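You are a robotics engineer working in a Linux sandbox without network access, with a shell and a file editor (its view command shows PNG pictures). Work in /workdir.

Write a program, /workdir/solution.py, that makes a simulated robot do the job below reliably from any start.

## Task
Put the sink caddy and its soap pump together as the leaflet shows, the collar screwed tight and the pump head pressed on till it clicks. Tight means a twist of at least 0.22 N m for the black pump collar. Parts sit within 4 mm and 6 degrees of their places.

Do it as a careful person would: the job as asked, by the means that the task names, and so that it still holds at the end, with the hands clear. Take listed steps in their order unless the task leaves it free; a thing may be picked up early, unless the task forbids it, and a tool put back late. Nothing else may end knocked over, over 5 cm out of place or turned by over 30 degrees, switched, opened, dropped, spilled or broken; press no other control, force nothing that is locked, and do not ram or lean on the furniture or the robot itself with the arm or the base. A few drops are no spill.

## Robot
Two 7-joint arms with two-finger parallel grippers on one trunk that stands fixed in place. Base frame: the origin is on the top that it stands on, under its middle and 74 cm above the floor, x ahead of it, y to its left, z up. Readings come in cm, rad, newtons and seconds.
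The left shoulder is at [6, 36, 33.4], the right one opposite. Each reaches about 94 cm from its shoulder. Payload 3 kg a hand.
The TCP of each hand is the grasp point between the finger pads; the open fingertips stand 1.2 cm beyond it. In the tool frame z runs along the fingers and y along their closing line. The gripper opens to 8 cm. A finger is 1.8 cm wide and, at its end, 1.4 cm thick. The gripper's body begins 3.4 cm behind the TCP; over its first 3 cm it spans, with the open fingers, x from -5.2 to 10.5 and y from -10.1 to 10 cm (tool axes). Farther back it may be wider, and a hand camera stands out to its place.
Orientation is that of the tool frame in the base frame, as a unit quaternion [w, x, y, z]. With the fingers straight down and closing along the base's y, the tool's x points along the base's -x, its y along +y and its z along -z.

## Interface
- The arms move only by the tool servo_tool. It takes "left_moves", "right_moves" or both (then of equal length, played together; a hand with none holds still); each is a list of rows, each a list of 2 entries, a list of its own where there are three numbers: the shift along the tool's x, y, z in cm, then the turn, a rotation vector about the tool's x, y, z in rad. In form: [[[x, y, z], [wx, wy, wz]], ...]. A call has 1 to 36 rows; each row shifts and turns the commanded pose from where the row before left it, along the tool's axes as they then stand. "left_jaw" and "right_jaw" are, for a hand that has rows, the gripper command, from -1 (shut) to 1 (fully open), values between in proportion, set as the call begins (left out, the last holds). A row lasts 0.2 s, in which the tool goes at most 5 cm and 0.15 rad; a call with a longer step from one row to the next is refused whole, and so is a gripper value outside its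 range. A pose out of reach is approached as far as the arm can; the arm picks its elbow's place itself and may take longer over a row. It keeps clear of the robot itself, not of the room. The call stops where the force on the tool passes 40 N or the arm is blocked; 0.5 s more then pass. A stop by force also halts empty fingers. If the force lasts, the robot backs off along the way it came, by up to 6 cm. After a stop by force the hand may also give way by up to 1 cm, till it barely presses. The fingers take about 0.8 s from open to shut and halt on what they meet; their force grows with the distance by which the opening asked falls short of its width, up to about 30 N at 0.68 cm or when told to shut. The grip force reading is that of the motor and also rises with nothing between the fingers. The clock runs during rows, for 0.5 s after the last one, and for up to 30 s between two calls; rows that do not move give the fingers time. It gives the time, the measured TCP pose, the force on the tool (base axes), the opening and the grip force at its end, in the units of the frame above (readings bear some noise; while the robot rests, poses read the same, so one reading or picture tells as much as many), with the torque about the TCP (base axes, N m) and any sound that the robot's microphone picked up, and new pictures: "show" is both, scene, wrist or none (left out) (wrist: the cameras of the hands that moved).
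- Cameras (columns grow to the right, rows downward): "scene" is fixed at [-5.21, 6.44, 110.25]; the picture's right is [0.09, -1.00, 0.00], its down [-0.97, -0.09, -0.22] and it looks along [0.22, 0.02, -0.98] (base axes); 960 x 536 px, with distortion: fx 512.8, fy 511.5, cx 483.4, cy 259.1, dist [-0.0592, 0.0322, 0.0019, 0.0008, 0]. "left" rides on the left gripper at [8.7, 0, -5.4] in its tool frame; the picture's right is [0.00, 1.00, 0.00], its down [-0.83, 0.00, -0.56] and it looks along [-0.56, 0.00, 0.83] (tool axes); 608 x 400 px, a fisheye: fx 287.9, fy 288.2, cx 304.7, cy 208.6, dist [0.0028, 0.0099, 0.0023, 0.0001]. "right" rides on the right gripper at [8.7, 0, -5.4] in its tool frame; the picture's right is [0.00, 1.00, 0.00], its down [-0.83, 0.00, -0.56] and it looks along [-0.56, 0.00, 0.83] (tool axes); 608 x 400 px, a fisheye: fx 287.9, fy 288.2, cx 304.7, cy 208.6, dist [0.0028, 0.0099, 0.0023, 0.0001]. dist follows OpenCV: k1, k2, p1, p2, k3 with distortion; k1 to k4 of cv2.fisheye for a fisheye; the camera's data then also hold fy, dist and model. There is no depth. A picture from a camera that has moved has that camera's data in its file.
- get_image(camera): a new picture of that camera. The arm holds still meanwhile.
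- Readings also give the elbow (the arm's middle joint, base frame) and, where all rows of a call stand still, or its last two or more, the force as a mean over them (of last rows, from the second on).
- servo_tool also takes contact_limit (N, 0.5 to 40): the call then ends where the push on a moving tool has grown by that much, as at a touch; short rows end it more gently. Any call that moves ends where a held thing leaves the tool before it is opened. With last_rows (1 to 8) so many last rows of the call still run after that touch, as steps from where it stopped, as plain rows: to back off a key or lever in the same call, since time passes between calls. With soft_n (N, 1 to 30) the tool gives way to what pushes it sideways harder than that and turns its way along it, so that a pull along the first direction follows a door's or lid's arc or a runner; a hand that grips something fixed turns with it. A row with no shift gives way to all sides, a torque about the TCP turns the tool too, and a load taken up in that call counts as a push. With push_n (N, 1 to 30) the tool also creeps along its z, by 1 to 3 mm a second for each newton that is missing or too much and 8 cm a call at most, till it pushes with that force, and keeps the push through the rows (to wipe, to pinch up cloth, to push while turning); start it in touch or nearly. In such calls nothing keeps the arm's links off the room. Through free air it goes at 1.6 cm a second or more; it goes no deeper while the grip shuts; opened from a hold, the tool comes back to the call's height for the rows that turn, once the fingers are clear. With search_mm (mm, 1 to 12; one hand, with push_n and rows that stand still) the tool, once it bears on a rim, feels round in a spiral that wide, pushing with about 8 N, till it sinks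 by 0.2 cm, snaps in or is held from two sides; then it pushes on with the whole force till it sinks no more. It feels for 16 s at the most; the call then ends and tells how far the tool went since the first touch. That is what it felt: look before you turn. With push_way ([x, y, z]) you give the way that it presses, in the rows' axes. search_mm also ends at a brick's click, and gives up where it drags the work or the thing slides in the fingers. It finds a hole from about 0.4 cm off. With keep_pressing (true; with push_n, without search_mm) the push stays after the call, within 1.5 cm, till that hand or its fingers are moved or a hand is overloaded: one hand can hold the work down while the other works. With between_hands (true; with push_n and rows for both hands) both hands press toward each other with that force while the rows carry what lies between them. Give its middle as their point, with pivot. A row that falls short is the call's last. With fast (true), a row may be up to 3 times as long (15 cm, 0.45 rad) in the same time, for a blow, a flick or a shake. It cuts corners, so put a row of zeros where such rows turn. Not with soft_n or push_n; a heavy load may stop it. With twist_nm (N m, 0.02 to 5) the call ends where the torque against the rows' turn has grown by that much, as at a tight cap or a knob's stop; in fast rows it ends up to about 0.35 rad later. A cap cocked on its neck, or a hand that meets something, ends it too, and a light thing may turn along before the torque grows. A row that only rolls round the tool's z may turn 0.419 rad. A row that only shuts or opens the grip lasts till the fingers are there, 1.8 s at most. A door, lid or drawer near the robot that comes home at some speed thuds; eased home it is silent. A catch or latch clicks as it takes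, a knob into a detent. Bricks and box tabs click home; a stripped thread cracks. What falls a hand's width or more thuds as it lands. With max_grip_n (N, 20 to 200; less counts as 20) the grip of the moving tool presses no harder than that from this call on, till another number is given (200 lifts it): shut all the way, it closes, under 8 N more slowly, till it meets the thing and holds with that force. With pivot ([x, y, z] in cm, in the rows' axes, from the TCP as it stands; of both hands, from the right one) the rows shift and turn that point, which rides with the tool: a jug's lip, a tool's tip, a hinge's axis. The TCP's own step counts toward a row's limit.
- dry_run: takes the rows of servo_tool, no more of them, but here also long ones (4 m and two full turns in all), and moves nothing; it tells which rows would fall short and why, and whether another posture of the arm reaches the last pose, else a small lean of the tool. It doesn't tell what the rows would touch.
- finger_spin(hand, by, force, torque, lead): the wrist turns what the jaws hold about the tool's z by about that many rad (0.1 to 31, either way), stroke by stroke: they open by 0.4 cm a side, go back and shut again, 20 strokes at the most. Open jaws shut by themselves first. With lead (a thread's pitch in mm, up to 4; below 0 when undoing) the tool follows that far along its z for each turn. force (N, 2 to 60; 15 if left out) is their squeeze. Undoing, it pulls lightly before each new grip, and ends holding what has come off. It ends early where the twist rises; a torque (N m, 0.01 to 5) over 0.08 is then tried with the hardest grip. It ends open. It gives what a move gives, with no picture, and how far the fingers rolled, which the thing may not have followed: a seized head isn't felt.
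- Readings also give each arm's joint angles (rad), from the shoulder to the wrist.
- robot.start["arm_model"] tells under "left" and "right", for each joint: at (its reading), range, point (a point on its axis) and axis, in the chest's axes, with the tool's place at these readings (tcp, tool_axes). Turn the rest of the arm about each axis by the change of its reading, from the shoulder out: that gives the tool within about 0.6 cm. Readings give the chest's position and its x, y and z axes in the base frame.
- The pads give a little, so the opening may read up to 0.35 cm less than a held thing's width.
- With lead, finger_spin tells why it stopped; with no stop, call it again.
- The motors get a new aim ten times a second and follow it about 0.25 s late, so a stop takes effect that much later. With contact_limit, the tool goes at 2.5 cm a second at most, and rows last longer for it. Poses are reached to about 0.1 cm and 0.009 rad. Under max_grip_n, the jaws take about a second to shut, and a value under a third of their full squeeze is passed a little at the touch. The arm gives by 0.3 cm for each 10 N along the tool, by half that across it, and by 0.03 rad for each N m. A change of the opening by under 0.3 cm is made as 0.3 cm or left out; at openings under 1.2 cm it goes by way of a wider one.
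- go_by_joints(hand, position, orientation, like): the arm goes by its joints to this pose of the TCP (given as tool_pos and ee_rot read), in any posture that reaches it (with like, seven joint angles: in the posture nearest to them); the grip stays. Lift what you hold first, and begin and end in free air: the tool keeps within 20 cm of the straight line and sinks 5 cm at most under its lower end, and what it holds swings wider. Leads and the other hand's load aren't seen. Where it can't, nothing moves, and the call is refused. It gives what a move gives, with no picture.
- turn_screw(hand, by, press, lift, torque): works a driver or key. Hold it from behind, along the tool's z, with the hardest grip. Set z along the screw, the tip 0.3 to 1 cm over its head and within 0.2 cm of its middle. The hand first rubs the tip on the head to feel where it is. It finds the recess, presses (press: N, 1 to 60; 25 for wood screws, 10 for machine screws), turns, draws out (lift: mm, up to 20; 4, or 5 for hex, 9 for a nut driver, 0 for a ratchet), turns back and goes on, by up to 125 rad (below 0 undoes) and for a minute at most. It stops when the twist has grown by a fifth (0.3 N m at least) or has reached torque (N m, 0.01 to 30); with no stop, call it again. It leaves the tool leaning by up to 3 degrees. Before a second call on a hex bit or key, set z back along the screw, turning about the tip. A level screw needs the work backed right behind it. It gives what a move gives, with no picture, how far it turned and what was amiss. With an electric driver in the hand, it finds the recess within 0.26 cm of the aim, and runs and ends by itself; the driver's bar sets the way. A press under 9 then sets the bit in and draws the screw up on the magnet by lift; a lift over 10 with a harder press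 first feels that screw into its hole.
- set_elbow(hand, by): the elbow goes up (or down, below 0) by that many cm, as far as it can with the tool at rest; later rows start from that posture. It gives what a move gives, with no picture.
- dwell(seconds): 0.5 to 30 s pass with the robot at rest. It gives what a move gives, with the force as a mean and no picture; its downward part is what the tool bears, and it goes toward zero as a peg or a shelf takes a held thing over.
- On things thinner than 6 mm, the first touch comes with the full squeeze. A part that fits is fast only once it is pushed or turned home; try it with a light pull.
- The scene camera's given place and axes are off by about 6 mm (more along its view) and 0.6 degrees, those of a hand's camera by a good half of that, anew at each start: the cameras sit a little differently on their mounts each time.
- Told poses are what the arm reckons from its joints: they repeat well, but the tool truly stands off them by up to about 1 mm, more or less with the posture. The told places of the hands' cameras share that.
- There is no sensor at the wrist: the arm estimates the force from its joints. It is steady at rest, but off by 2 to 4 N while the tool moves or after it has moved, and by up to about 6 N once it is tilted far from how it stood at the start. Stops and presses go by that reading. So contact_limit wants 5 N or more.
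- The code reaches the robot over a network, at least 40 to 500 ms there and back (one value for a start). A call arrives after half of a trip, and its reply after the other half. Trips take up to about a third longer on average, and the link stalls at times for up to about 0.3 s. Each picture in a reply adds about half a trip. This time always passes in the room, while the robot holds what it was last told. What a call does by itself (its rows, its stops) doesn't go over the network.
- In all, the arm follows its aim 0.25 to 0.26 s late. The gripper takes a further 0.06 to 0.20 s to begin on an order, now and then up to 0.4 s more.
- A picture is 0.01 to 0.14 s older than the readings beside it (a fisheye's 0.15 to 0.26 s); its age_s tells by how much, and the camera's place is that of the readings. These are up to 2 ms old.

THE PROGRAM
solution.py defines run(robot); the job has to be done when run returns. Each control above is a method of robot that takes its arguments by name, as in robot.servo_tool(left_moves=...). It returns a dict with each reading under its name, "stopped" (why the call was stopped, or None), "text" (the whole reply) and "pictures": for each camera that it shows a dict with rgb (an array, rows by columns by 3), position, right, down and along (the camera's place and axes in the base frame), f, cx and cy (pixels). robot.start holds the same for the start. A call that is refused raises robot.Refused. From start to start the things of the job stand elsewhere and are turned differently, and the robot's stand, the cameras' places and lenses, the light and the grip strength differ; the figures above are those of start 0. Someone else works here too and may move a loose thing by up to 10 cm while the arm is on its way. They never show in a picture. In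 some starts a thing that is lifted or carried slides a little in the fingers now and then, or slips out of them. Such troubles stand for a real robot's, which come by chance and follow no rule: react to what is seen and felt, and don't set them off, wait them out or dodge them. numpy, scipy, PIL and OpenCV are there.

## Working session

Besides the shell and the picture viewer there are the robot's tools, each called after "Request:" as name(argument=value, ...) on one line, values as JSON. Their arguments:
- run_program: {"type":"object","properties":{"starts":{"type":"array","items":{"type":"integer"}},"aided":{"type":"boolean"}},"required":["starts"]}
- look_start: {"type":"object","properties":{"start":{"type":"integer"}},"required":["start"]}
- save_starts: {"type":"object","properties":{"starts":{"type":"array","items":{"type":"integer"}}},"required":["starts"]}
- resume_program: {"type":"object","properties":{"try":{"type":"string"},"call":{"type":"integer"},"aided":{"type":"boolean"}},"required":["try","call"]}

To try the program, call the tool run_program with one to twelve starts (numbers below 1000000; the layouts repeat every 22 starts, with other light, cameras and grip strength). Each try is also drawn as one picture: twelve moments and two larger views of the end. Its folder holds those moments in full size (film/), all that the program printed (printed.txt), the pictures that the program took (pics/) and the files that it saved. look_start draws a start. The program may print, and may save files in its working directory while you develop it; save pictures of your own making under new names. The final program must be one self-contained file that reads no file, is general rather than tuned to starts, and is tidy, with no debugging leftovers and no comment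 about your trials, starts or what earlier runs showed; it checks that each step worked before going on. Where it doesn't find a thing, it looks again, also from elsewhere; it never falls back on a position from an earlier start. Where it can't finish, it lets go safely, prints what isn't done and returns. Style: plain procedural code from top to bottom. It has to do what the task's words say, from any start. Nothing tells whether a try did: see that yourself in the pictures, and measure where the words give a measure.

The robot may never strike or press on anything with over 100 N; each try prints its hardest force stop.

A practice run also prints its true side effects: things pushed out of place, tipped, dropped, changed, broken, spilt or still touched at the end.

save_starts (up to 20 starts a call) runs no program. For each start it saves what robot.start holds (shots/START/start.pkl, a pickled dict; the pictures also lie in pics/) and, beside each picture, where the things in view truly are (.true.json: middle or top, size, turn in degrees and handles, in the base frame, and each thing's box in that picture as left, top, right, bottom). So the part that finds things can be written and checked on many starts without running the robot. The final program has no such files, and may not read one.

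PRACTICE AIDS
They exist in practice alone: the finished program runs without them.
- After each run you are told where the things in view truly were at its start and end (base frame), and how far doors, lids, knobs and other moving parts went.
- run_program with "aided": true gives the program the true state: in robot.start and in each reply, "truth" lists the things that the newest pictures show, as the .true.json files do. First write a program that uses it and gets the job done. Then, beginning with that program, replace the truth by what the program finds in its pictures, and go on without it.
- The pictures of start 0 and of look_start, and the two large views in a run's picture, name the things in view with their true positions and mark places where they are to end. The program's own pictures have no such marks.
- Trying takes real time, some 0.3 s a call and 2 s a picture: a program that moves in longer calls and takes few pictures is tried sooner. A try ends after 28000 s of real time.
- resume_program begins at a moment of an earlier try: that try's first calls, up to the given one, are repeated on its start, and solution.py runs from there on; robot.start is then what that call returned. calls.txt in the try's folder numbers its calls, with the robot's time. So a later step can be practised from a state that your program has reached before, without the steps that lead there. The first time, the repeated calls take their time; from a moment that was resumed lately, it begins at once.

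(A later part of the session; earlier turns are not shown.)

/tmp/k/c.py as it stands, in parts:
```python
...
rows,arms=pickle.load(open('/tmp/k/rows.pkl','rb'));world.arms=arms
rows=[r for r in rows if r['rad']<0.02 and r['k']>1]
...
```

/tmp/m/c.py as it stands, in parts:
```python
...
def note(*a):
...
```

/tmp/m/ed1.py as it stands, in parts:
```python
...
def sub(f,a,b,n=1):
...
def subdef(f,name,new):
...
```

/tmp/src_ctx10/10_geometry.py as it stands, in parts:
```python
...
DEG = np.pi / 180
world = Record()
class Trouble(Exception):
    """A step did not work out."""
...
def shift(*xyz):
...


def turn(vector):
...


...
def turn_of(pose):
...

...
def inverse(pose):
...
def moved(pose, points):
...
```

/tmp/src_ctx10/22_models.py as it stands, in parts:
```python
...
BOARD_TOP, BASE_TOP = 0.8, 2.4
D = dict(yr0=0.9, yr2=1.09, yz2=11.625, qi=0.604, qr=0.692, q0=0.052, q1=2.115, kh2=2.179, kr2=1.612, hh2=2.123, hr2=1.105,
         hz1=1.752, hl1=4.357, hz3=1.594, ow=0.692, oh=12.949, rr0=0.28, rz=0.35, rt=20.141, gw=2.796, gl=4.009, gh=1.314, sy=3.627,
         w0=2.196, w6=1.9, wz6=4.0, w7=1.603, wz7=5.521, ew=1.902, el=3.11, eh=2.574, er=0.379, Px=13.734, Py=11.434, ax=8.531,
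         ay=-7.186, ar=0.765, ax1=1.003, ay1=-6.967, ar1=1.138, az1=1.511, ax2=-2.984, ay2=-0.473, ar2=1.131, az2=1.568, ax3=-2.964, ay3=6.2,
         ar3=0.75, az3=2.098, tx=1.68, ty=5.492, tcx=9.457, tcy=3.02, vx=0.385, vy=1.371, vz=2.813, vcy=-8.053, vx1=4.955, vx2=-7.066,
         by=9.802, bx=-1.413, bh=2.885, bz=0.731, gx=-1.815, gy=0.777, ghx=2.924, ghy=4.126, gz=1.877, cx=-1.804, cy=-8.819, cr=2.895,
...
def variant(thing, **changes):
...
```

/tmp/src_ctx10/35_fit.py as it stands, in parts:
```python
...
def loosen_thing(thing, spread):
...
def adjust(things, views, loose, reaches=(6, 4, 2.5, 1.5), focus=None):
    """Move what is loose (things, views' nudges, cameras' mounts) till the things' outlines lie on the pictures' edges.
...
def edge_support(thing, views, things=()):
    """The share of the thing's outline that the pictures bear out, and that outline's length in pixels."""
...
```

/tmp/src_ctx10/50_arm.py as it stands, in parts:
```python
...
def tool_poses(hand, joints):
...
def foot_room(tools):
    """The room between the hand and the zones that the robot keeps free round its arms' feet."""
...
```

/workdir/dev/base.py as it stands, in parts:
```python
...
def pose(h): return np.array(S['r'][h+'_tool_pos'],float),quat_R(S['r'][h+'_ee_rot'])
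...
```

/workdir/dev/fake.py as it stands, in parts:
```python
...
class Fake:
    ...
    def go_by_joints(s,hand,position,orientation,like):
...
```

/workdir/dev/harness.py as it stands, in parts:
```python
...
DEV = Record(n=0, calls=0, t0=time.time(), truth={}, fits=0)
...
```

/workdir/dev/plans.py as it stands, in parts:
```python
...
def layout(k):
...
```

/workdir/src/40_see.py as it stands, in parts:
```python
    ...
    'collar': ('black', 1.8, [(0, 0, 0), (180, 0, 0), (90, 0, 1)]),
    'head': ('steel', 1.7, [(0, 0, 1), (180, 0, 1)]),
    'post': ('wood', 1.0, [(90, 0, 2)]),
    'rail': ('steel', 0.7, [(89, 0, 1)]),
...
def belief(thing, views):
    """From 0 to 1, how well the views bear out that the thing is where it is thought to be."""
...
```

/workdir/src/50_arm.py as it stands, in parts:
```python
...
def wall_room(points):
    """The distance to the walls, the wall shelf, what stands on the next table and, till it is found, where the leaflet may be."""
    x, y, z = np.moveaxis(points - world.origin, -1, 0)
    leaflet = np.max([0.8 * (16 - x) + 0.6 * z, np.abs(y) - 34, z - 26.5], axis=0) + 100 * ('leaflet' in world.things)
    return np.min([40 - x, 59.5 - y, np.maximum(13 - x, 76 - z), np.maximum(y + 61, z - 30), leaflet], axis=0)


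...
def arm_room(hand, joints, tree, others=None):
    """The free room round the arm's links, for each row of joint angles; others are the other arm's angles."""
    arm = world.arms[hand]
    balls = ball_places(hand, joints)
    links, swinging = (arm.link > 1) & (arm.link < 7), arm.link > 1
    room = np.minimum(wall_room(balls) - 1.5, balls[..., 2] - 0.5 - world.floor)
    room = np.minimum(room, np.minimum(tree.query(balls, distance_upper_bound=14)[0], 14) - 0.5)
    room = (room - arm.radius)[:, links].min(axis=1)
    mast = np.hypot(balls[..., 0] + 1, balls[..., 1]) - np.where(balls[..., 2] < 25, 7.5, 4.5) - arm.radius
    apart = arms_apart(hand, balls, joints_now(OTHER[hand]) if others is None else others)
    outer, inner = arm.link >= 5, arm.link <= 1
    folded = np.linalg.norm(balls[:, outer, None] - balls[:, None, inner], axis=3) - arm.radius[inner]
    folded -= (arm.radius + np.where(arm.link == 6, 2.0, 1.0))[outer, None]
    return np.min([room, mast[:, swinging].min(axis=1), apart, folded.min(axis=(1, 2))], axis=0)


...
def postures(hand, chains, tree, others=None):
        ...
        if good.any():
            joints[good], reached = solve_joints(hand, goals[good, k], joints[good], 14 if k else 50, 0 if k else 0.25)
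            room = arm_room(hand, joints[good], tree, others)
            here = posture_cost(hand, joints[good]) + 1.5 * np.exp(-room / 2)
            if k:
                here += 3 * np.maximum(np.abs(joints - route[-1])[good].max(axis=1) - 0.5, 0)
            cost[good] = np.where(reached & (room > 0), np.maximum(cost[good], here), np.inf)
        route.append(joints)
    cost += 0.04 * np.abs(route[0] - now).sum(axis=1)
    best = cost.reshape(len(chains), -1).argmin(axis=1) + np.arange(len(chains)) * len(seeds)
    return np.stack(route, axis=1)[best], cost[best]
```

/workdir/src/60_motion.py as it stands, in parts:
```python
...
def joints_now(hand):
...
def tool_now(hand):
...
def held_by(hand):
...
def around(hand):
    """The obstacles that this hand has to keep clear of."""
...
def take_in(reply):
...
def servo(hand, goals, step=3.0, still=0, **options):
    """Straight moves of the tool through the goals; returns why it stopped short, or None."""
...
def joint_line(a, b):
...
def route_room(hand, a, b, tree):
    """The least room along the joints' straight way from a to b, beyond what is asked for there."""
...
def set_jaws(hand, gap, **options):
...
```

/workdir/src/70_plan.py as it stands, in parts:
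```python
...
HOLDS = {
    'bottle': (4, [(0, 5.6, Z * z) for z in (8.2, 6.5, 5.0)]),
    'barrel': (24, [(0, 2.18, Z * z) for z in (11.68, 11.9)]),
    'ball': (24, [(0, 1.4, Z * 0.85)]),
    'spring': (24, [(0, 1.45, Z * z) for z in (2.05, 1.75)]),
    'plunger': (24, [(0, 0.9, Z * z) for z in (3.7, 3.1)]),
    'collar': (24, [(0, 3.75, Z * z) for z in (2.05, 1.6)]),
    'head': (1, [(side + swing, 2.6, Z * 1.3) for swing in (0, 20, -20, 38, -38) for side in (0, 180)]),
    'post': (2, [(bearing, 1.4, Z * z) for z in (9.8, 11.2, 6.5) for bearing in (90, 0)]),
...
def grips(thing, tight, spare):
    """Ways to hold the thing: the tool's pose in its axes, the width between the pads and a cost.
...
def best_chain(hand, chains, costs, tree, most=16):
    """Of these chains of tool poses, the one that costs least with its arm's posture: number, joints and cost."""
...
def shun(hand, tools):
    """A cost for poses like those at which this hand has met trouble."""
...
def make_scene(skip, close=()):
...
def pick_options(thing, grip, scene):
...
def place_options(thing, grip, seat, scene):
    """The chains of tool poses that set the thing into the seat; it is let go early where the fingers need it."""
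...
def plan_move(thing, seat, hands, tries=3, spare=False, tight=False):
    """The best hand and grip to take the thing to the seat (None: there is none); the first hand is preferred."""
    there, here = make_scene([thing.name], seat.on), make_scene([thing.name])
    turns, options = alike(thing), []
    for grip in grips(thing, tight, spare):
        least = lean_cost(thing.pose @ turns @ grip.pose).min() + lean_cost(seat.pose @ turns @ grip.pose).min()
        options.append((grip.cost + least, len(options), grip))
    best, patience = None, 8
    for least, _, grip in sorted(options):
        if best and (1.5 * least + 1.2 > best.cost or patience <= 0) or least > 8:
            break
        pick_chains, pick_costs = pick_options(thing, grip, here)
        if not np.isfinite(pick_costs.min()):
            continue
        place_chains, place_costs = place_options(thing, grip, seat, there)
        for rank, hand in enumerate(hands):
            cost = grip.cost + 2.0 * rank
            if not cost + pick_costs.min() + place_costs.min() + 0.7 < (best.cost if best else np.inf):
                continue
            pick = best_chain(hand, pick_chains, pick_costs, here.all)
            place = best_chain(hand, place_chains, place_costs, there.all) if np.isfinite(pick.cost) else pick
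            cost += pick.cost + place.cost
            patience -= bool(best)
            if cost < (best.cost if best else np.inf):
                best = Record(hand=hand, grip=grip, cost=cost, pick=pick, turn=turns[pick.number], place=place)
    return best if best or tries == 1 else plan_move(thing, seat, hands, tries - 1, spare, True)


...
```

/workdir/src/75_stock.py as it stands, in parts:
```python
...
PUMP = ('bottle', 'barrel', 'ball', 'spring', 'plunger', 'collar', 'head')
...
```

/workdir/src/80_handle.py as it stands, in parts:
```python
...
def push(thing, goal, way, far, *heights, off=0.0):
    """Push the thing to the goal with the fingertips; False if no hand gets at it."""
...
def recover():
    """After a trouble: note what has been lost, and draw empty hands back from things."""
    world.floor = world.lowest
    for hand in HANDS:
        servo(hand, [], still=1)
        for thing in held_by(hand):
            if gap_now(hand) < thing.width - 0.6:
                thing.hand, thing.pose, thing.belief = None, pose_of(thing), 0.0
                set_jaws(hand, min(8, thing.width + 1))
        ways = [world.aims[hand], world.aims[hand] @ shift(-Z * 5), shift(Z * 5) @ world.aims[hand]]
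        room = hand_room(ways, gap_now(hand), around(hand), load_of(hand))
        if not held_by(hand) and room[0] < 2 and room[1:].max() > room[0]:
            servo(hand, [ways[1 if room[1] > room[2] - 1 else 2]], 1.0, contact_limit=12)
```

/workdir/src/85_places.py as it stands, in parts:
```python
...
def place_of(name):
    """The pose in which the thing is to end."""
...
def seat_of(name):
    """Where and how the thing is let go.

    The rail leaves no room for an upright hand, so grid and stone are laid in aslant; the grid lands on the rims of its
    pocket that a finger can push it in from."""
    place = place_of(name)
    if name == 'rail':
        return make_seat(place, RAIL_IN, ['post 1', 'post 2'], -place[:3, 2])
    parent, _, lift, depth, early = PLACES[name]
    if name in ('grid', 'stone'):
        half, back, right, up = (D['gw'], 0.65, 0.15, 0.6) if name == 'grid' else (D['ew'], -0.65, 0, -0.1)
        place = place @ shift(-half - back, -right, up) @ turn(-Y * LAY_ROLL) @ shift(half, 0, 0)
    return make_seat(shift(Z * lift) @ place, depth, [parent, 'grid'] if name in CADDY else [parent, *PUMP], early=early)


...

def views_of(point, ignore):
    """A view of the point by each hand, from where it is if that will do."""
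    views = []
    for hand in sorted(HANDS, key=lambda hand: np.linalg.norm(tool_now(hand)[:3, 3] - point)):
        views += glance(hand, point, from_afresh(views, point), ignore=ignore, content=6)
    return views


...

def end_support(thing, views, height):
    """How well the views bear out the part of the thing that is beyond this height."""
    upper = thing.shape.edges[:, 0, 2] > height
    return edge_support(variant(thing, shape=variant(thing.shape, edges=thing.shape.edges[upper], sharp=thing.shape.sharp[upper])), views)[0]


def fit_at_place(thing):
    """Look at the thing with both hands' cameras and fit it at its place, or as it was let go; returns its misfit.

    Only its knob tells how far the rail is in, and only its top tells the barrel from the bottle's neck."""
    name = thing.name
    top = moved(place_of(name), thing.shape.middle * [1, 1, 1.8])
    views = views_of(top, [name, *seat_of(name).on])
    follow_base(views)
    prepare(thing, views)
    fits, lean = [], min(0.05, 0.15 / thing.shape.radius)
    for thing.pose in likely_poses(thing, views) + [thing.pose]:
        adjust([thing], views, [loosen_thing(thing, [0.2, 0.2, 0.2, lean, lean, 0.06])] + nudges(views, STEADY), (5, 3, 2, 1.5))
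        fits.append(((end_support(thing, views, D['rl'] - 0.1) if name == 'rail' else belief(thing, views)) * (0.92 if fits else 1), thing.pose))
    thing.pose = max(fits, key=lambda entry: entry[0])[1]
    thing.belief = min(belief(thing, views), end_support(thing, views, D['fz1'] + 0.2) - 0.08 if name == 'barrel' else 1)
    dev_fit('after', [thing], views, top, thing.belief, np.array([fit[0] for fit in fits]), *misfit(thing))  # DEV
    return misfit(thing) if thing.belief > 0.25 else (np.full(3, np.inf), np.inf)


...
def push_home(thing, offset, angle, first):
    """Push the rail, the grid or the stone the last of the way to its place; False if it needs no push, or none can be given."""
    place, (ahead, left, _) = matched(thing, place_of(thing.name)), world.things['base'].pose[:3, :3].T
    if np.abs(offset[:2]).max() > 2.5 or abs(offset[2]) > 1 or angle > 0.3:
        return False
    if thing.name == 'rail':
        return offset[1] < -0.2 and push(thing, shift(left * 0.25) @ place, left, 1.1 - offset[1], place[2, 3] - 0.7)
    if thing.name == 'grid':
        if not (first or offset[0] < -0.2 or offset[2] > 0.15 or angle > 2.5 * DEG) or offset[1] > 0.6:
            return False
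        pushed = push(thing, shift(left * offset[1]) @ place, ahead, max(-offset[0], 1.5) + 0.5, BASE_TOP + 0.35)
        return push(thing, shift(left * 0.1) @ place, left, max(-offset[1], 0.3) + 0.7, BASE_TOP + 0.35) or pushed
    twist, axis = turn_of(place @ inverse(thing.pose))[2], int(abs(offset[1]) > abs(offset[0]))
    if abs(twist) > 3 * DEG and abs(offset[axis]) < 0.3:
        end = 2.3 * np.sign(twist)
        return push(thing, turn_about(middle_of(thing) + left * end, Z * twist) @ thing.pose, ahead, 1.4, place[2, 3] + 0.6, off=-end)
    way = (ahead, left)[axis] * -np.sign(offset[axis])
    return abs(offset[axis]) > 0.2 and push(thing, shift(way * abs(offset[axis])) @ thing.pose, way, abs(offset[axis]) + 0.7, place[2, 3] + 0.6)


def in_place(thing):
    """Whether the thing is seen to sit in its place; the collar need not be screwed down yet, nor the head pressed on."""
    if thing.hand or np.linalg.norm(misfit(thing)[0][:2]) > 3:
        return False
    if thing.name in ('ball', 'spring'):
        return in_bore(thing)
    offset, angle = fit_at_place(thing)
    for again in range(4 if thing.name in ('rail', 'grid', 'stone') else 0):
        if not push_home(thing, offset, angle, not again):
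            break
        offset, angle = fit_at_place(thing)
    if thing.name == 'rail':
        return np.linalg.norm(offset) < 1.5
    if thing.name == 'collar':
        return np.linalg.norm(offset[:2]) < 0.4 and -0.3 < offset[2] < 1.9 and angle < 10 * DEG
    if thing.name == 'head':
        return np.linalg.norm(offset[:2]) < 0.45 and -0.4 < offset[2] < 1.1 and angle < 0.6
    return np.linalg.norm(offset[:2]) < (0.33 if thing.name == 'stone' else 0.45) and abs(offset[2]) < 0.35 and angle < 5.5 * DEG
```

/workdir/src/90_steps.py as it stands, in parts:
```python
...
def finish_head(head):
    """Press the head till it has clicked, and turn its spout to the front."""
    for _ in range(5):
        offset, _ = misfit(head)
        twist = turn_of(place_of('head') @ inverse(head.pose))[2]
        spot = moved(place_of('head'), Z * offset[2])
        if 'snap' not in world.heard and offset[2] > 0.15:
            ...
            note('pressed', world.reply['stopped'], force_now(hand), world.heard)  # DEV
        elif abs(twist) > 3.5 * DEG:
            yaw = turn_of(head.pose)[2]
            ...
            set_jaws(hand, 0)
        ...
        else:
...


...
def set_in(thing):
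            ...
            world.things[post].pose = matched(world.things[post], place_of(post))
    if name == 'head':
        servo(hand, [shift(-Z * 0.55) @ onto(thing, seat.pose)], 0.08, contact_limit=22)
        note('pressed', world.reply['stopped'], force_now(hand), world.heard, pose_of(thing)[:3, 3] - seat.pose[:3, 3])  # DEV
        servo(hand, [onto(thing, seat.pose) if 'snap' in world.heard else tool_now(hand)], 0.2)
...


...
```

```bash
cd /workdir; grep -hE "after (stone|grid)|pushed (stone|grid)" runs/02[0-3]*/log.txt runs/019*/log.txt | sed -E 's/lean\[[^]]*\]//; s/\[[0-9]+ t([0-9]+) r[0-9]+\]/t\1/' | cut -c1-200 | tail -50
```

```text
t736 after grid [31.31  1.35  3.04] s0.73  0.69 [0.42 0.43 0.47 0.64 0.59 0.48 0.17] [-0.87 -0.16  0.6 ] 0.01 TRUE grid=[31.3, 1.4, 3.1] y-91.0 t0
t754 pushed grid left 8 [ 1. -0. -0.] 2.0 [ 0.    0.17 -0.98] None [-0.5  1.9  1. ] [-0.02 -0.03 -0.05]
t770 pushed grid left 0 [ 0.  1. -0.] 1.0 [ 0.17 -0.   -0.98] None [-1.7  0.  -1.9] [ 0.01 -0.01 -0.02]
t774 after grid [32.21  1.53  2.72] s0.66  0.62 [0.58 0.58 0.58 0.53 0.36 0.33 0.5 ] [-0.05 -0.02  0.29] 0.07 TRUE grid=[32.2, 1.5, 2.8] y-90.0 t4
t791 pushed grid left 8 [ 1.  0. -0.] 2.0 [-0.    0.17 -0.98] None [-1.7  2.6  0.7] [-0.05 -0.01 -0.01]
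t807 pushed grid left 0 [-0.  1. -0.] 1.0 [ 0.17  0.   -0.98] None [-2.  -0.3 -1.5] [ 0.03 -0.02  0.02]
t811 after grid [32.21  1.52  2.74] s0.67  0.63 [0.57 0.58 0.58 0.51 0.36 0.33 0.53] [-0.06 -0.03  0.31] 0.08 TRUE grid=[32.2, 1.5, 2.8] y-90.0 t4
t828 pushed grid left 8 [ 1.  0. -0.] 2.0 [-0.    0.17 -0.98] None [-1.   2.1 -0.7] [-0.08 -0.02 -0.02]
t843 pushed grid left 0 [-0.  1. -0.] 1.0 [ 0.17  0.   -0.98] None [ 0.4 -1.4  1.8] [-0.04 -0.01 -0.05]
t848 after grid [32.26  1.67  2.51] s0.58  0.56 [0.57 0.57 0.56 0.52 0.36 0.35 0.53] [0.01 0.13 0.08] 0.06 TRUE grid=[32.2, 1.6, 2.8] y-90.0 t4
t864 pushed grid left 8 [ 1.  0. -0.] 2.0 [-0.    0.17 -0.98] None [-0.5  2.5 -0.5] [-0.06  0.03 -0.04]
t880 pushed grid left 0 [-0.  1. -0.] 1.0 [ 0.17  0.   -0.98] None [-1.7 -0.1  0.5] [ 0.03 -0.02  0.03]
t884 after grid [32.21  1.54  2.74] s0.66  0.64 [0.59 0.59 0.59 0.54 0.36 0.34 0.5 ] [-0.05 -0.    0.3 ] 0.07 TRUE grid=[32.2, 1.6, 2.8] y-90.0 t4
t1100 after stone [32.4   1.67  4.45] s0.69  0.63 [0.63 0.58 0.19] [0.33 0.16 0.04] 0.0 TRUE stone=[32.5, 1.8, 4.5] y90.0 t0
t1133 after stone [32.41  1.68  4.45] s0.69  0.62 [0.62 0.58 0.57] [0.33 0.17 0.04] 0.0 TRUE stone=[32.5, 1.8, 4.5] y90.0 t0
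t1166 after stone [32.4   1.68  4.45] s0.69  0.63 [0.63 0.58 0.58] [0.32 0.17 0.05] 0.0 TRUE stone=[32.5, 1.8, 4.5] y90.0 t0
t1200 after stone [32.4   1.67  4.46] s0.69  0.63 [0.63 0.58 0.58] [0.32 0.16 0.05] 0.01 TRUE stone=[32.5, 1.8, 4.5] y90.0 t0
t1233 after stone [32.4   1.68  4.45] s0.69  0.63 [0.63 0.58 0.58] [0.32 0.17 0.04] 0.01 TRUE stone=[32.5, 1.8, 4.5] y90.0 t0
t1267 after stone [32.4   1.68  4.45] s0.68  0.62 [0.62 0.57 0.57] [0.32 0.17 0.05] 0.01 TRUE stone=[32.5, 1.8, 4.5] y90.0 t0
t776 after grid [31.34  1.49  2.91] s0.61  0.58 [0.44 0.57 0.58 0.56 0.57 0.16] [-0.76 -0.04  0.48] 0.06 TRUE grid=[31.2, 1.4, 3.1] y-91.0 t0
t792 pushed grid None [-3.   0.8 -0.3] [ 2.06  0.07 -0.06] 2.0
t795 after grid [32.33  1.41  2.45] s0.63  0.65 [0.65 0.64 0.62 0.4  0.42 0.63] [ 0.06 -0.06  0.01] 0.0 TRUE grid=[32.3, 1.5, 2.5] y-90.0 t0
t830 after stone [31.88  1.56  4.47] s0.69  0.67 [0.67 0.43 0.45 0.36 0.23 0.24] [-0.19  0.02  0.06] 0.01 TRUE stone=[32.0, 1.6, 4.5] y90.0 t0
t1191 after grid [31.1  11.63  2.94] s0.60  0.57 [0.28 0.45 0.5  0.57 0.5  0.15] [-1.06  0.03  0.48] 0.02 TRUE grid=[31.3, 11.6, 3.1] y-91.0 t0
t1204 pushed grid None [ 0.7 -1.  -0.4] [ 1.99  0.   -0.01] 2.0
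t1208 after grid [32.34 11.59  2.44] s0.68  0.68 [0.68 0.67 0.31 0.4  0.36 0.65] [ 0.11 -0.01 -0.02] 0.01 TRUE grid=[32.3, 11.6, 2.5] y-90.0 t0
t1262 after stone [32.06 11.5   4.49] s0.58  0.5 [0.5  0.27 0.24 0.27 0.23 0.16] [-0.02 -0.03  0.06] 0.06 TRUE stone=[32.2, 11.4, 4.5] y-94.0 t0
t760 after grid [31.26 11.69  3.07] s0.72  0.73 [0.38 0.47 0.62 0.73 0.66 0.25] [-0.99  0.06  0.59] 0.03 TRUE grid=[31.2, 11.7, 3.1] y-89.0 t0
t772 pushed grid None [-3.1 -3.1 -2.4] [ 1.99  0.02 -0.01] 2.0
t776 after grid [32.38 11.68  2.48] s0.76  0.76 [0.76 0.32 0.28 0.25 0.22 0.71] [ 0.1   0.05 -0.01] 0.01 TRUE grid=[32.3, 11.7, 2.5] y-90.0 t0
t914 after stone [32.11 11.64  4.52] s0.67  0.68 [0.68 0.32 0.43 0.42 0.33 0.36] [-0.08  0.08  0.07] 0.06 TRUE stone=[32.1, 11.7, 4.5] y-94.0 t0
t1140 after grid [31.01  6.53  2.91] s0.65  0.62 [0.39 0.59 0.6  0.58 0.62 0.15] [-1.22  0.    0.44] 0.02 TRUE grid=[31.3, 6.4, 3.1] y-90.0 t0
t1161 pushed grid None [-0.6 -0.2 -0.4] [ 1.98  0.01 -0.01] 2.0
t1170 after grid [32.25  6.47  2.73] s0.70  0.67 [0.53 0.55 0.55 0.47 0.42 0.67] [ 0.01 -0.12  0.25] 0.07 TRUE grid=[32.3, 6.5, 2.8] y-90.0 t4
t1183 pushed grid None [-1.4  1.4 -0.1] [ 2.01 -0.02  0.04] 2.0
t1191 after grid [32.23  6.41  2.73] s0.65  0.69 [0.55 0.69 0.64 0.49 0.45 0.54] [-0.03 -0.16  0.26] 0.08 TRUE grid=[32.3, 6.5, 2.8] y-90.0 t4
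t1203 pushed grid None [-2.3  0.7 -1. ] [ 1.98 -0.01  0.  ] 2.0
t1211 after grid [32.2   6.47  2.73] s0.73  0.69 [0.56 0.68 0.65 0.5  0.45 0.69] [-0.08 -0.11  0.26] 0.07 TRUE grid=[32.3, 6.5, 2.8] y-90.0 t4
t1127 after grid [31.01 11.53  3.01] s0.60  0.58 [0.31 0.33 0.52 0.5  0.58 0.15] [-1.27 -0.03  0.44] 0.01 TRUE grid=[31.3, 11.4, 3.1] y-90.0 t0
t1156 pushed grid None [-5.4 -2.3 -1.8] [1.98 0.04 0.01] 2.0
t1165 after grid [32.28 11.55  2.85] s0.73  0.71 [0.49 0.61 0.57 0.45 0.43 0.71] [-0.01 -0.03  0.28] 0.07 TRUE grid=[32.3, 11.5, 2.8] y-90.0 t4
t1179 pushed grid None [-5.  -0.5 -1.3] [ 1.99  0.01 -0.04] 2.0
t1188 after grid [32.28 11.54  2.84] s0.74  0.72 [0.5  0.61 0.58 0.46 0.45 0.72] [-0.01 -0.04  0.27] 0.06 TRUE grid=[32.3, 11.5, 2.8] y-90.0 t4
t1201 pushed grid None [-5.1 -1.8 -1.1] [ 1.96  0.01 -0.01] 2.0
t1211 after grid [32.3  11.51  2.83] s0.73  0.72 [0.49 0.61 0.57 0.47 0.45 0.72] [ 0.   -0.06  0.26] 0.07 TRUE grid=[32.3, 11.5, 2.8] y-90.0 t4
t1286 after stone [32.07 11.4   4.6 ] s0.44  0.39 [0.39 0.29 0.26 0.35 0.14 0.24] [-0.16 -0.15  0.05] 0.01 TRUE stone=[32.0, 12.3, 4.5] y-89.0 t0
t1094 after grid [26.23 16.66  2.76] s0.71  0.71 [0.53 0.58 0.71 0.63 0.52 0.13] [-0.84  0.01  0.32] 0.12 TRUE grid=[26.3, 16.6, 2.9] y-90.0 t7
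t1107 pushed grid None [-1.   0.7 -1.7] [2.04 0.07 0.06] 2.0
t1110 after grid [27.21 16.66  2.45] s0.72  0.74 [0.74 0.74 0.37 0.3  0.28 0.69] [ 0.04 -0.02  0.  ] 0.01 TRUE grid=[27.2, 16.6, 2.5] y-91.0 t0
t1174 after stone [27.01 16.64  4.48] s0.69  0.68 [0.68 0.44 0.4  0.39 0.27 0.23] [-0.11 -0.01  0.06] 0.04 TRUE stone=[27.1, 16.6, 4.5] y-92.0 t0
```

```bash
cd /workdir; for f in runs/019*/log.txt runs/02[0-3]*/log.txt; do grep -nE "left the tool|slipped out" $f | grep -v TROUBLE | sed -E "s#^#$(echo $f | cut -d/ -f2) #" | cut -c1-190; done | head -40; grep -h "gripped" runs/019*/log.txt runs/02[0-3]*/log.txt | grep -v TROUBLE | wc -l
```

```text
019_start59 126:[139 t298 r824] STOP servo_tool stopped in row 6 (left hand): the held thing left the tool; the commanded pose is now the measured one
019_start59 127:[139 t300 r824] glide missed left stopped in row 6 (left hand): the held thing left the tool; the commanded pose is now the measured one [-0.06  0.01 -0.06] [-0.  0.  0.] [ 0
019_start59 359:[537 t1277 r2432] STOP servo_tool stopped in row 5 (right hand): the held thing left the tool; the commanded pose is now the measured one
019_start59 360:[537 t1279 r2432] glide missed right stopped in row 5 (right hand): the held thing left the tool; the commanded pose is now the measured one [-0.43  0.03 -1.28] [-0. -0.  0.]
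019_start66 404:[634 t1318 r2635] STOP servo_tool stopped in row 5 (right hand): the held thing left the tool; the commanded pose is now the measured one
019_start66 405:[634 t1319 r2635] glide missed right stopped in row 5 (right hand): the held thing left the tool; the commanded pose is now the measured one [ 0.04  0.03 -0.14] [ 0. -0. -0.]
019_start66 419:<run_path>.Trouble: the right hand did not arrive (stopped in row 5 (right hand): the held thing left the tool; the commanded pose is now the measured one)
020_start94 115:[118 t255 r513] STOP servo_tool stopped in row 6 (right hand): the held thing left the tool; the commanded pose is now the measured one
023_start116 222:[292 t582 r1284] STOP go_by_joints stopped (right hand): the held thing left the tool; the commanded pose is now the measured [42.3   0.99 20.29] [ 38.04 -15.64  18.03] [ 0.
023_start118 150:[154 t434 r992] STOP servo_tool stopped in row 5 (left hand): the held thing left the tool; the commanded pose is now the  [48.41 48.01 14.56] [ 42.79 -36.    38.9 ] [0]
023_start118 151:[154 t436 r992] glide missed left stopped in row 5 (left hand): the held thing left the tool; the commanded pose is now the measured one [-0.    0.04  0.03] [-0.  0.  0.] [-
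023_start118 290:[377 t992 r1926] STOP go_by_joints stopped (left hand): the held thing left the tool; the commanded pose is now the measured  [42.75 46.26 11.85] [ 42.86 -36.04  38.86] [-0.
023_start92 184:[237 t558 r1095] STOP go_by_joints stopped (left hand): the held thing left the tool; the commanded pose is now the measured  [42.66 45.04 22.37] [ 42.81 -36.01  38.77] [-0.6
023_start92 436:[785 t2082 r3426] STOP servo_tool stopped in row 6 (right hand): the held thing left the tool; the commanded pose is now the [42.8  36.   38.82] [31.47 -5.88  9.7 ] [0]
023_start92 437:[785 t2085 r3426] glide missed right stopped in row 6 (right hand): the held thing left the tool; the commanded pose is now the measured one [-0.01  0.02 -0.06] [-0.  0. -0.]
230
```

```bash
cd /workdir; cp -r src /tmp/src_ctx11; cat > /tmp/m/ed11.py <<'EOF'
exec(open('/tmp/m/ed1.py').read())
sub('50_arm.py',"""    return np.min([40 - x, 59.5 - y, np.maximum(13 - x, 76 - z), np.maximum(y + 61, z - 30), leaflet], axis=0)""",
"""    panel = np.max([np.abs(x - 1.8) - 2.5, y + 64, z - 52], axis=0)
    return np.min([40 - x, 59.5 - y, np.maximum(13 - x, 76 - z), np.maximum(y + 61, z - 30), panel, leaflet], axis=0)""")
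sub('50_arm.py',"(arm.radius + np.where(arm.link == 6, 2.0, 1.0))[outer, None]","(arm.radius + np.select([arm.link == 5, arm.link == 6], [2.6, 2.0], 1.0))[outer, None]")
sub('50_arm.py',"    cost += 0.04 * np.abs(route[0] - now).sum(axis=1)","    cost += (0.25 if held_by(hand) else 0.04) * np.abs(route[0] - now).sum(axis=1)")
subdef('60_motion.py','go_leg','''
def go_straight(hand, joints, goal):
    """Go by the joints to the goal; False if the robot refuses to."""
    try:
        take_in(world.robot.go_by_joints(hand=hand, position=goal[:3, 3].tolist(), like=joints.tolist(),
                                         orientation=np.roll(Rotation.from_matrix(goal[:3, :3]).as_quat(), 1).tolist()))
    except world.robot.Refused:
        return False
    world.aims[hand] = tool_now(hand) if world.reply['stopped'] else goal
    return True


def go_leg(hand, joints, goal=None, splits=6):
    """One straight move of the joints: in halves where the tool would swing wide or the move is refused, the shortest by rows."""
    start = joints_now(hand)
    tools = tool_poses(hand, joint_line(start, joints))
    places, goal = tools[:, :3, 3], tools[-1] if goal is None else goal
    straight = np.linspace(places[0], places[-1], len(places))
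    wide = np.linalg.norm(places - straight, axis=1).max() > 14 or places[:, 2].min() < straight[:, 2].min() - 3.5
    world.trails[hand].append(start)
    if wide or not go_straight(hand, joints, goal):
        if len(tools) <= 4 or splits == 0:
            servo(hand, [goal], contact_limit=9)
        else:
            go_leg(hand, (start + joints) / 2, None, splits - 1)
            if route_room(hand, joints_now(hand), joints, around(hand)) < -1:
                raise Trouble(f'the {hand} arm has left its way')
            go_leg(hand, joints, goal, splits - 1)
    if world.reply['stopped']:
        raise Trouble(f"the {hand} arm was stopped ({world.reply['stopped']})")
''')
sub('70_plan.py',"for swing in (0, 20, -20, 38, -38) for side","for swing in (0, 20, -20, 38, -38, 54, -54) for side")
sub('70_plan.py',"""            pick = best_chain(hand, pick_chains, pick_costs, here.all)
""","""            jinxed = np.maximum(shun(hand, pick_chains[:, 0]), shun(hand, pick_chains[:, 1])) > 6
            pick = best_chain(hand, pick_chains, np.where(jinxed, np.inf, pick_costs), here.all)
""")
sub('80_handle.py',"""                set_jaws(hand, min(8, thing.width + 1))
        ways""","""                set_jaws(hand, min(8, thing.width + 1))
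                del world.troubles[-1:]
        ways""")
# grid, stone, head
sub('85_places.py',"(D['ew'], -0.65, 0, -0.1)","(D['ew'], -0.55, 0, -0.1)")
sub('85_places.py',"push(thing, shift(left * offset[1]) @ place, ahead, max(-offset[0], 1.5) + 0.5, BASE_TOP + 0.35)","push(thing, shift(left * offset[1] + ahead * 0.3) @ place, ahead, max(-offset[0], 1.5) + 0.8, BASE_TOP + 0.35)")
sub('85_places.py',"push(thing, shift(left * 0.1) @ place, left, max(-offset[1], 0.3) + 0.7, BASE_TOP + 0.35)","push(thing, shift(left * 0.35) @ place, left, max(-offset[1], 0.3) + 0.95, BASE_TOP + 0.35)")
sub('85_places.py',"""    return abs(offset[axis]) > 0.2 and push(thing, shift(way * abs(offset[axis])) @ thing.pose, way, abs(offset[axis]) + 0.7, place[2, 3] + 0.6)""",
"""    goal, heights = shift(way * (abs(offset[axis]) + 0.1)) @ thing.pose, place[2, 3] + np.array([0.6, 1.3, 1.9])
    return abs(offset[axis]) > 0.22 and push(thing, goal, way, abs(offset[axis]) + 0.8, *heights)""")
subdef('85_places.py','end_support','''
def end_support(thing, views, way, beyond):
    """How well the views bear out the part of the thing that lies beyond this mark along the way."""
    part = thing.shape.edges[:, 0] @ way > beyond
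    return edge_support(variant(thing, shape=variant(thing.shape, edges=thing.shape.edges[part], sharp=thing.shape.sharp[part])), views)[0]


def find_spout(head, views):
    """The head's round body tells nothing of its turn, so its spout is looked for on all sides."""
    angles = np.arange(-90, 91, 2) * DEG
    scores = [end_support(variant(head, pose=head.pose @ turn(Z * angle)), views, -X, 1.6) for angle in angles]
    head.pose = head.pose @ turn(Z * angles[np.argmax(scores * (1 - 0.2 * np.abs(angles)))])
    adjust([head], views, [loosen_thing(head, [0.05, 0.05, 0.05, 0.02, 0.02, 0.03])], (2, 1.5))
    note('spout', max(scores), angles[np.argmax(scores)] / DEG, turn_of(head.pose)[2] / DEG)  # DEV
''')
sub('85_places.py',"end_support(thing, views, D['rl'] - 0.1)","end_support(thing, views, Z, D['rl'] - 0.1)")
sub('85_places.py',"end_support(thing, views, D['fz1'] + 0.2)","end_support(thing, views, Z, D['fz1'] + 0.2)")
sub('85_places.py',"""    thing.belief = min(belief(thing, views), end""","""    if name == 'head':
        find_spout(thing, views)
    thing.belief = min(belief(thing, views), end""")
sub('85_places.py',"def views_of(point, ignore):","def views_of(point, ignore, content):")
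sub('85_places.py',"ignore=ignore, content=6)","ignore=ignore, content=content)")
sub('85_places.py',"views = views_of(top, [name, *seat_of(name).on])","views = views_of(top, [name, *seat_of(name).on], 3 if name == 'head' else 6)")
sub('85_places.py',"""        return np.linalg.norm(offset[:2]) < 0.45 and -0.4 < offset[2] < 1.1 and angle < 0.6
    return np.linalg.norm(offset[:2]) < (0.33 if thing.name == 'stone' else 0.45) and abs(offset[2]) < 0.35 and angle < 5.5 * DEG""",
"""        return np.linalg.norm(moved(inverse(place_of('head')), thing.pose[:3, 3])[:2]) < 0.45 and -0.4 < offset[2] < 1.1
    sunk, straight = (0.2, 3.5 * DEG) if thing.name == 'grid' else (0.35, 5.5 * DEG)
    return np.linalg.norm(offset[:2]) < (0.4 if thing.name == 'stone' else 0.45) and abs(offset[2]) < sunk and angle < straight""")
sub('90_steps.py',"elif abs(twist) > 3.5 * DEG:","elif abs(twist) > 2.7 * DEG:")
sub('40_see.py',"[(0, 0, 1), (180, 0, 1)]),\n    'post'","[(0, 0, 1), (180, 0, 1), *[(90, roll, 1) for roll in (103, -103, 0, 50, -50)]]),\n    'post'")
EOF
python /tmp/m/ed11.py; cat dev/plans.py; sed -i 's/def push(thing,goal,way,far,\*height):/def push(thing,goal,way,far,*height,off=0.0):/; s/height, gap) for gap/height, gap, off) for gap/' /tmp/m/c.py
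```

```text
# plan every step for the true layouts of shots/N (or 015 data):  plans.py N...
exec(open('/workdir/dev/sv.py').read())
NAMES={'square soap bottle':'bottle','white pump barrel':'barrel','steel valve ball':'ball','pump spring':'spring','pump plunger':'plunger','square rail post':'post','steel cloth rail':'rail','slatted drip grid':'grid','scouring stone':'stone','orange brush cup':'cup','wooden palm brush':'brush','black pump collar':'collar','steel pump head':'head','caddy leaflet':'leaflet','blue pump board':'pump board','blue caddy board':'caddy board','green caddy base':'base'}
def layout(k):
    truth={}
    for s in (k,k+22):
        for f in glob.glob(f'/workdir/shots/{s}/pics/*.true.json'):
            j=json.load(open(f));L=[v for v in j.values() if isinstance(v,list)][0] if isinstance(j,dict) else j;post=0
            for t in L:
                n=NAMES.get(t['name'])
                if n=='post': post+=1;n='post %d'%post
                if n: truth.setdefault(n,t)
    for f in glob.glob('/workdir/runs/015_start*/truth.pkl'):
        if int(f.split('start')[1][:2])%22==k: truth.update(pickle.load(open(f,'rb')))
    for d in sorted(glob.glob('/workdir/runs/0*_start*')):
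        ck=sorted(glob.glob(d+'/ck_*.pkl'))
        if ck and int(d.split('/')[-1][:3])>=17 and int(d.split('start')[1].split('_')[0])%22==k and int(ck[0][-8:-4])<70: truth.update(pickle.load(open(ck[0],'rb'))['truth'])
    wake(Record(start=load_start(k)));T=world.things=tthings(truth);world.floor=world.lowest=0;world.reply=dict(world.reply)
    if not all(n in T for n in LEVELS): return None
    world.origin=T['base'].pose[:3,3]*[1,1,0]
    for h in HANDS: world.reply[h+'_joint angles']=world.arms[h].rest
    for n,t in T.items():
        if n not in FURNITURE+('barrel','post 1','post 2','rail'): t.pose=settle(t,t.pose)
    for n in PUMP+CADDY:
        if n not in T: T[n]=make_thing(n,shift(100,0,0));T[n].missing=True
    return T
if __name__=='__main__':
    only=[a for a in sys.argv[1:] if not a.isdigit()]
    for k in map(int,filter(str.isdigit,sys.argv[1:])):
        T=layout(k);out=[]
        if T is None: print(k,'no plates');continue
        for n in PUMP+CADDY:
            if not hasattr(T[n],'missing') and (not only or n in only):
                t0=time.time();p=plan_move(T[n],seat_of(n),setting_hands(n));dt=time.time()-t0
                if p is None or p.cost>6 or dt>8 or only: out.append('%s@%s %s %.0fs'%(n,np.round(middle_of(T[n])[:2]),p and (p.hand,round(float(p.cost),1),round(p.grip.open-p.grip.width,1)),dt))
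            elif not only: out.append('?'+n)
            T[n].pose=place_of(n)
        print(k,'; '.join(out),flush=True)
```

```bash
cd /workdir; export OPENBLAS_NUM_THREADS=1; (timeout 550 python /tmp/m/c.py 8 10 12 0 1 2 3 13 14 15 16 > /tmp/m/c1.txt 2>&1 &) ; timeout 550 python /tmp/m/c.py 11 4 5 6 7 9 17 18 19 20 21 > /tmp/m/c2.txt 2>&1; sleep 5; cat /tmp/m/c1.txt /tmp/m/c2.txt
```

```text
     aside ball [20. 11.  0.] [0. 0. 1.]
8 AHEAD ball [33. 26.] pick ball right cost 4.8 w 1.4 open 3.0 grip [0.5 0.  1.7] [ 0.  0. -1.] 10s
     aside head [17. 11.  0.] [0. 0. 1.]
8 NONE 4s head [16. 45.] pick head left cost 9.6 w 6.2 open 7.8 grip [-1.8  0.2  2.4] [-0.  -0.7 -0.7] 24s
8 stone [ 18. -25.] left 8.1 1.6 1s
     aside head [18. 12.  0.] [0. 0. 1.]
10 NONE 4s head [18. 36.] pick head left cost 9.5 w 0.7 open 2.3 grip [-4.2  0.   2.3] [ 0.7 -0.  -0.7] 9s
     aside head [19.  3.  0.] [0. 0. 1.]
12 NONE 4s head [19. 41.] pick head left cost 7.8 w 6.2 open 7.8 grip [-1.8 -0.6  2.1] [ 0.   0.7 -0.7] 13s
12 rail [ 37. -40.] right 7.4 1.6 2s
    shove head left 0 4.6 [-0.5  0.9  0. ] 8.5 [-0.6 -0.4 -0.7] [-0.6 -0.4  0.7]
0 NONE 4s head [13. 50.] shoved 131s
    shove head left 0 7.1 [ 0.9 -0.3  0. ] 8.5 [-0.3  0.1 -0.9] [ 0.3  0.9 -0. ]
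0 NONE 4s head [21. 48.] shoved 69s
     aside stone [18.  6.  0.] [0. 0. 1.]
0 NONE 2s stone [  9. -21.] pick stone left cost 8.4 w 3.8 open 5.4 grip [0.  2.2 2.2] [-0.  -0.7 -0.7] 4s
     aside head [18. 12.  0.] [0. 0. 1.]
1 NONE 4s head [18. 33.] pick head left cost 10.4 w 0.7 open 2.3 grip [-3.8  0.   2.5] [ 0.3  0.  -1. ] 10s
1 stone [ 12. -14.] left 7.6 1.6 1s
2 head [17. 54.] left 7.6 1.6 1s
2 grid [ 28. -34.] left 8.4 1.6 1s
     aside head [13. 14.  0.] [0. 0. 1.]
11 NONE 5s head [19. 42.] pick head left cost 11.6 w 0.7 open 2.3 grip [-3.8  0.   2.5] [ 0.3  0.  -1. ] 35s
11 rail [ 31. -22.] right 10.4 1.6 1s
11 grid [  8. -18.] right 10.5 1.6 1s
11 stone [19. -9.] right 7.1 1.6 2s
     aside plunger [12. 13.  1.] [ 0.7  0.7 -0.1]
4 AHEAD plunger [36. 30.] pick plunger right cost 8.0 w 1.4 open 3.0 grip [0.7 0.  1.3] [-1.   0.  -0.3] 14s
4 plunger [13. 14.] right 9.0 1.6 2s
4 collar [11. 56.] left 7.9 1.6 4s
     aside head [13. 15.  0.] [0. 0. 1.]
4 NONE 6s head [13. 50.] pick head left cost 11.8 w 6.2 open 7.8 grip [-1.8 -0.1  1.9] [ 0.   0.3 -1. ] 15s
     aside stone [13. 14.  0.] [0. 0. 1.]
4 NONE 11s stone [  6. -16.] pick stone right cost 10.9 w 6.2 open 7.0 grip [0.8 0.  2.4] [ 0.1  0.  -1. ] 48s
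6 rail [ 36. -43.] right 7.2 1.6 2s
     aside grid [ 16. -12.   0.] [0. 0. 1.]
6 NONE 2s grid [ 21. -30.] pick grid left cost 9.9 w 5.6 open 6.4 grip [0.  3.5 2.6] [-0.  -0.6 -0.8] 13s
6 stone [ 29. -37.] left 7.6 1.6 2s
9 grid [ 22. -24.] left 7.4 1.6 1s
     aside brush [18.  3.  0.] [0. 0. 1.]
9 NONE 2s stone [ 24. -32.] pick brush right cost 3.2 w 3.3 open 4.9 grip [0.1 0.  6.9] [-0.3  0.  -1. ] 9s
     aside ball [20. 11.  0.] [0. 0. 1.]
17 AHEAD ball [32. 26.] pick ball right cost 4.5 w 1.4 open 3.0 grip [0.5 0.  1.7] [ 0.  0. -1.] 13s
    shove plunger right 0 2.8 [ 0.9 -0.3  0. ] 4.5 [ 0.1  0.2 -1. ] [-0.3 -0.9 -0.2]
17 AHEAD plunger [46. 24.] shoved 52s
     aside plunger [17. -0.  1.] [ 0.7  0.7 -0.1]
17 AHEAD plunger [46. 24.] pick plunger left cost 6.0 w 1.4 open 2.2 grip [-0.8 -0.1  0.4] [1.  0.1 0.2] 11s
17 rail [ 34. -28.] right 7.7 1.6 2s
17 stone [ 26. -23.] left 8.4 1.6 1s
18 head [26. 44.] left 8.0 1.6 1s
```

```bash
cd /workdir; export OPENBLAS_NUM_THREADS=1; cat > /tmp/m/h.py <<'EOF'
__name__='x'
exec(open('/workdir/dev/plans.py').read())
for k in map(int,sys.argv[1:]):
    T=layout(k);h=T['head']
    for n in PUMP[:-1]: T[n].pose=place_of(n)
    ax=h.pose[:2,3]-[6,36];sp=-h.pose[:2,0]
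    print(k,'axis at',h.pose[:3,3].round(1),'r %.1f'%np.linalg.norm(ax),'spout vs radial %.0f'%(np.degrees(np.arctan2(np.cross(ax,sp),ax@sp))))
    here=make_scene(['head']);seat=seat_of('head');there=make_scene(['head'],seat.on)
    for swing in (38,54,62,70):
        HOLDS['head']=(1,[(side+s,2.6,Z*1.3) for s in (swing,-swing) for side in (0,180)])
        G=grips(h,False,False);out=[]
        fr=max([foot_room((h.pose@g.pose)[None])[0] for g in G],default=None)
        for g in G:
            ch,c=pick_options(h,g,here)
            if np.isfinite(c.min()):
                pc,pcc=place_options(h,g,seat,there)
                out.append([round(float(x),1) for x in (best_chain('left',ch,c,here.all).cost,best_chain('right',ch,c,here.all).cost,best_chain('left',pc,pcc,there.all).cost,best_chain('right',pc,pcc,there.all).cost)])
        print('  ',swing,len(G),fr,out[:8])
EOF
python /tmp/m/h.py 10 1 11 12 8 4 0 2>&1 | grep -v Depre
```

```text
10 axis at [16.2 35.7  0. ] r 10.2 spout vs radial 12
   38 144 -1.0853296412526294 []
   54 72 -4.109961577081533 []
   62 44 -3.669457173836543 []
   70 0 None []
1 axis at [16.6 33.7  0. ] r 10.9 spout vs radial 2
   38 144 -0.6833594924529525 []
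   54 72 -4.342831128834561 []
   62 44 -4.1218935874036315 []
   70 0 None []
11 axis at [18.5 40.   0.8] r 13.1 spout vs radial 46
   38 144 2.1978233753102874 []
   54 72 -0.6124542839710578 []
   62 44 0.4269364022472697 []
   70 0 None []
12 axis at [18.3 42.4  0. ] r 13.9 spout vs radial -102
   38 144 5.933198369042421 []
   54 72 7.697944277476109 [[inf, inf, 1.3, 1.1]]
   62 44 8.193149396296525 [[inf, inf, 1.5, 1.2]]
   70 0 None []
8 axis at [16.5 43.4  0. ] r 12.8 spout vs radial 73
   38 144 1.6410694734801243 []
   54 72 3.194771886592372 []
   62 44 4.182632806478809 []
   70 0 None []
4 axis at [10.8 49.6  0. ] r 14.5 spout vs radial -63
   38 144 3.6332536788183685 [[4.1, inf, inf, 1.4], [4.3, inf, inf, 1.4], [4.4, inf, inf, 1.3], [3.1, inf, inf, inf]]
   54 72 3.3831040729792843 [[4.7, inf, inf, 1.6]]
   62 44 4.458652534420631 []
   70 0 None []
0 axis at [16.5 41.7  0. ] r 11.9 spout vs radial 43
   38 144 1.050263206133332 []
   54 72 -1.0459449674925096 []
   62 44 -0.11013811059128642 []
   70 0 None []
```

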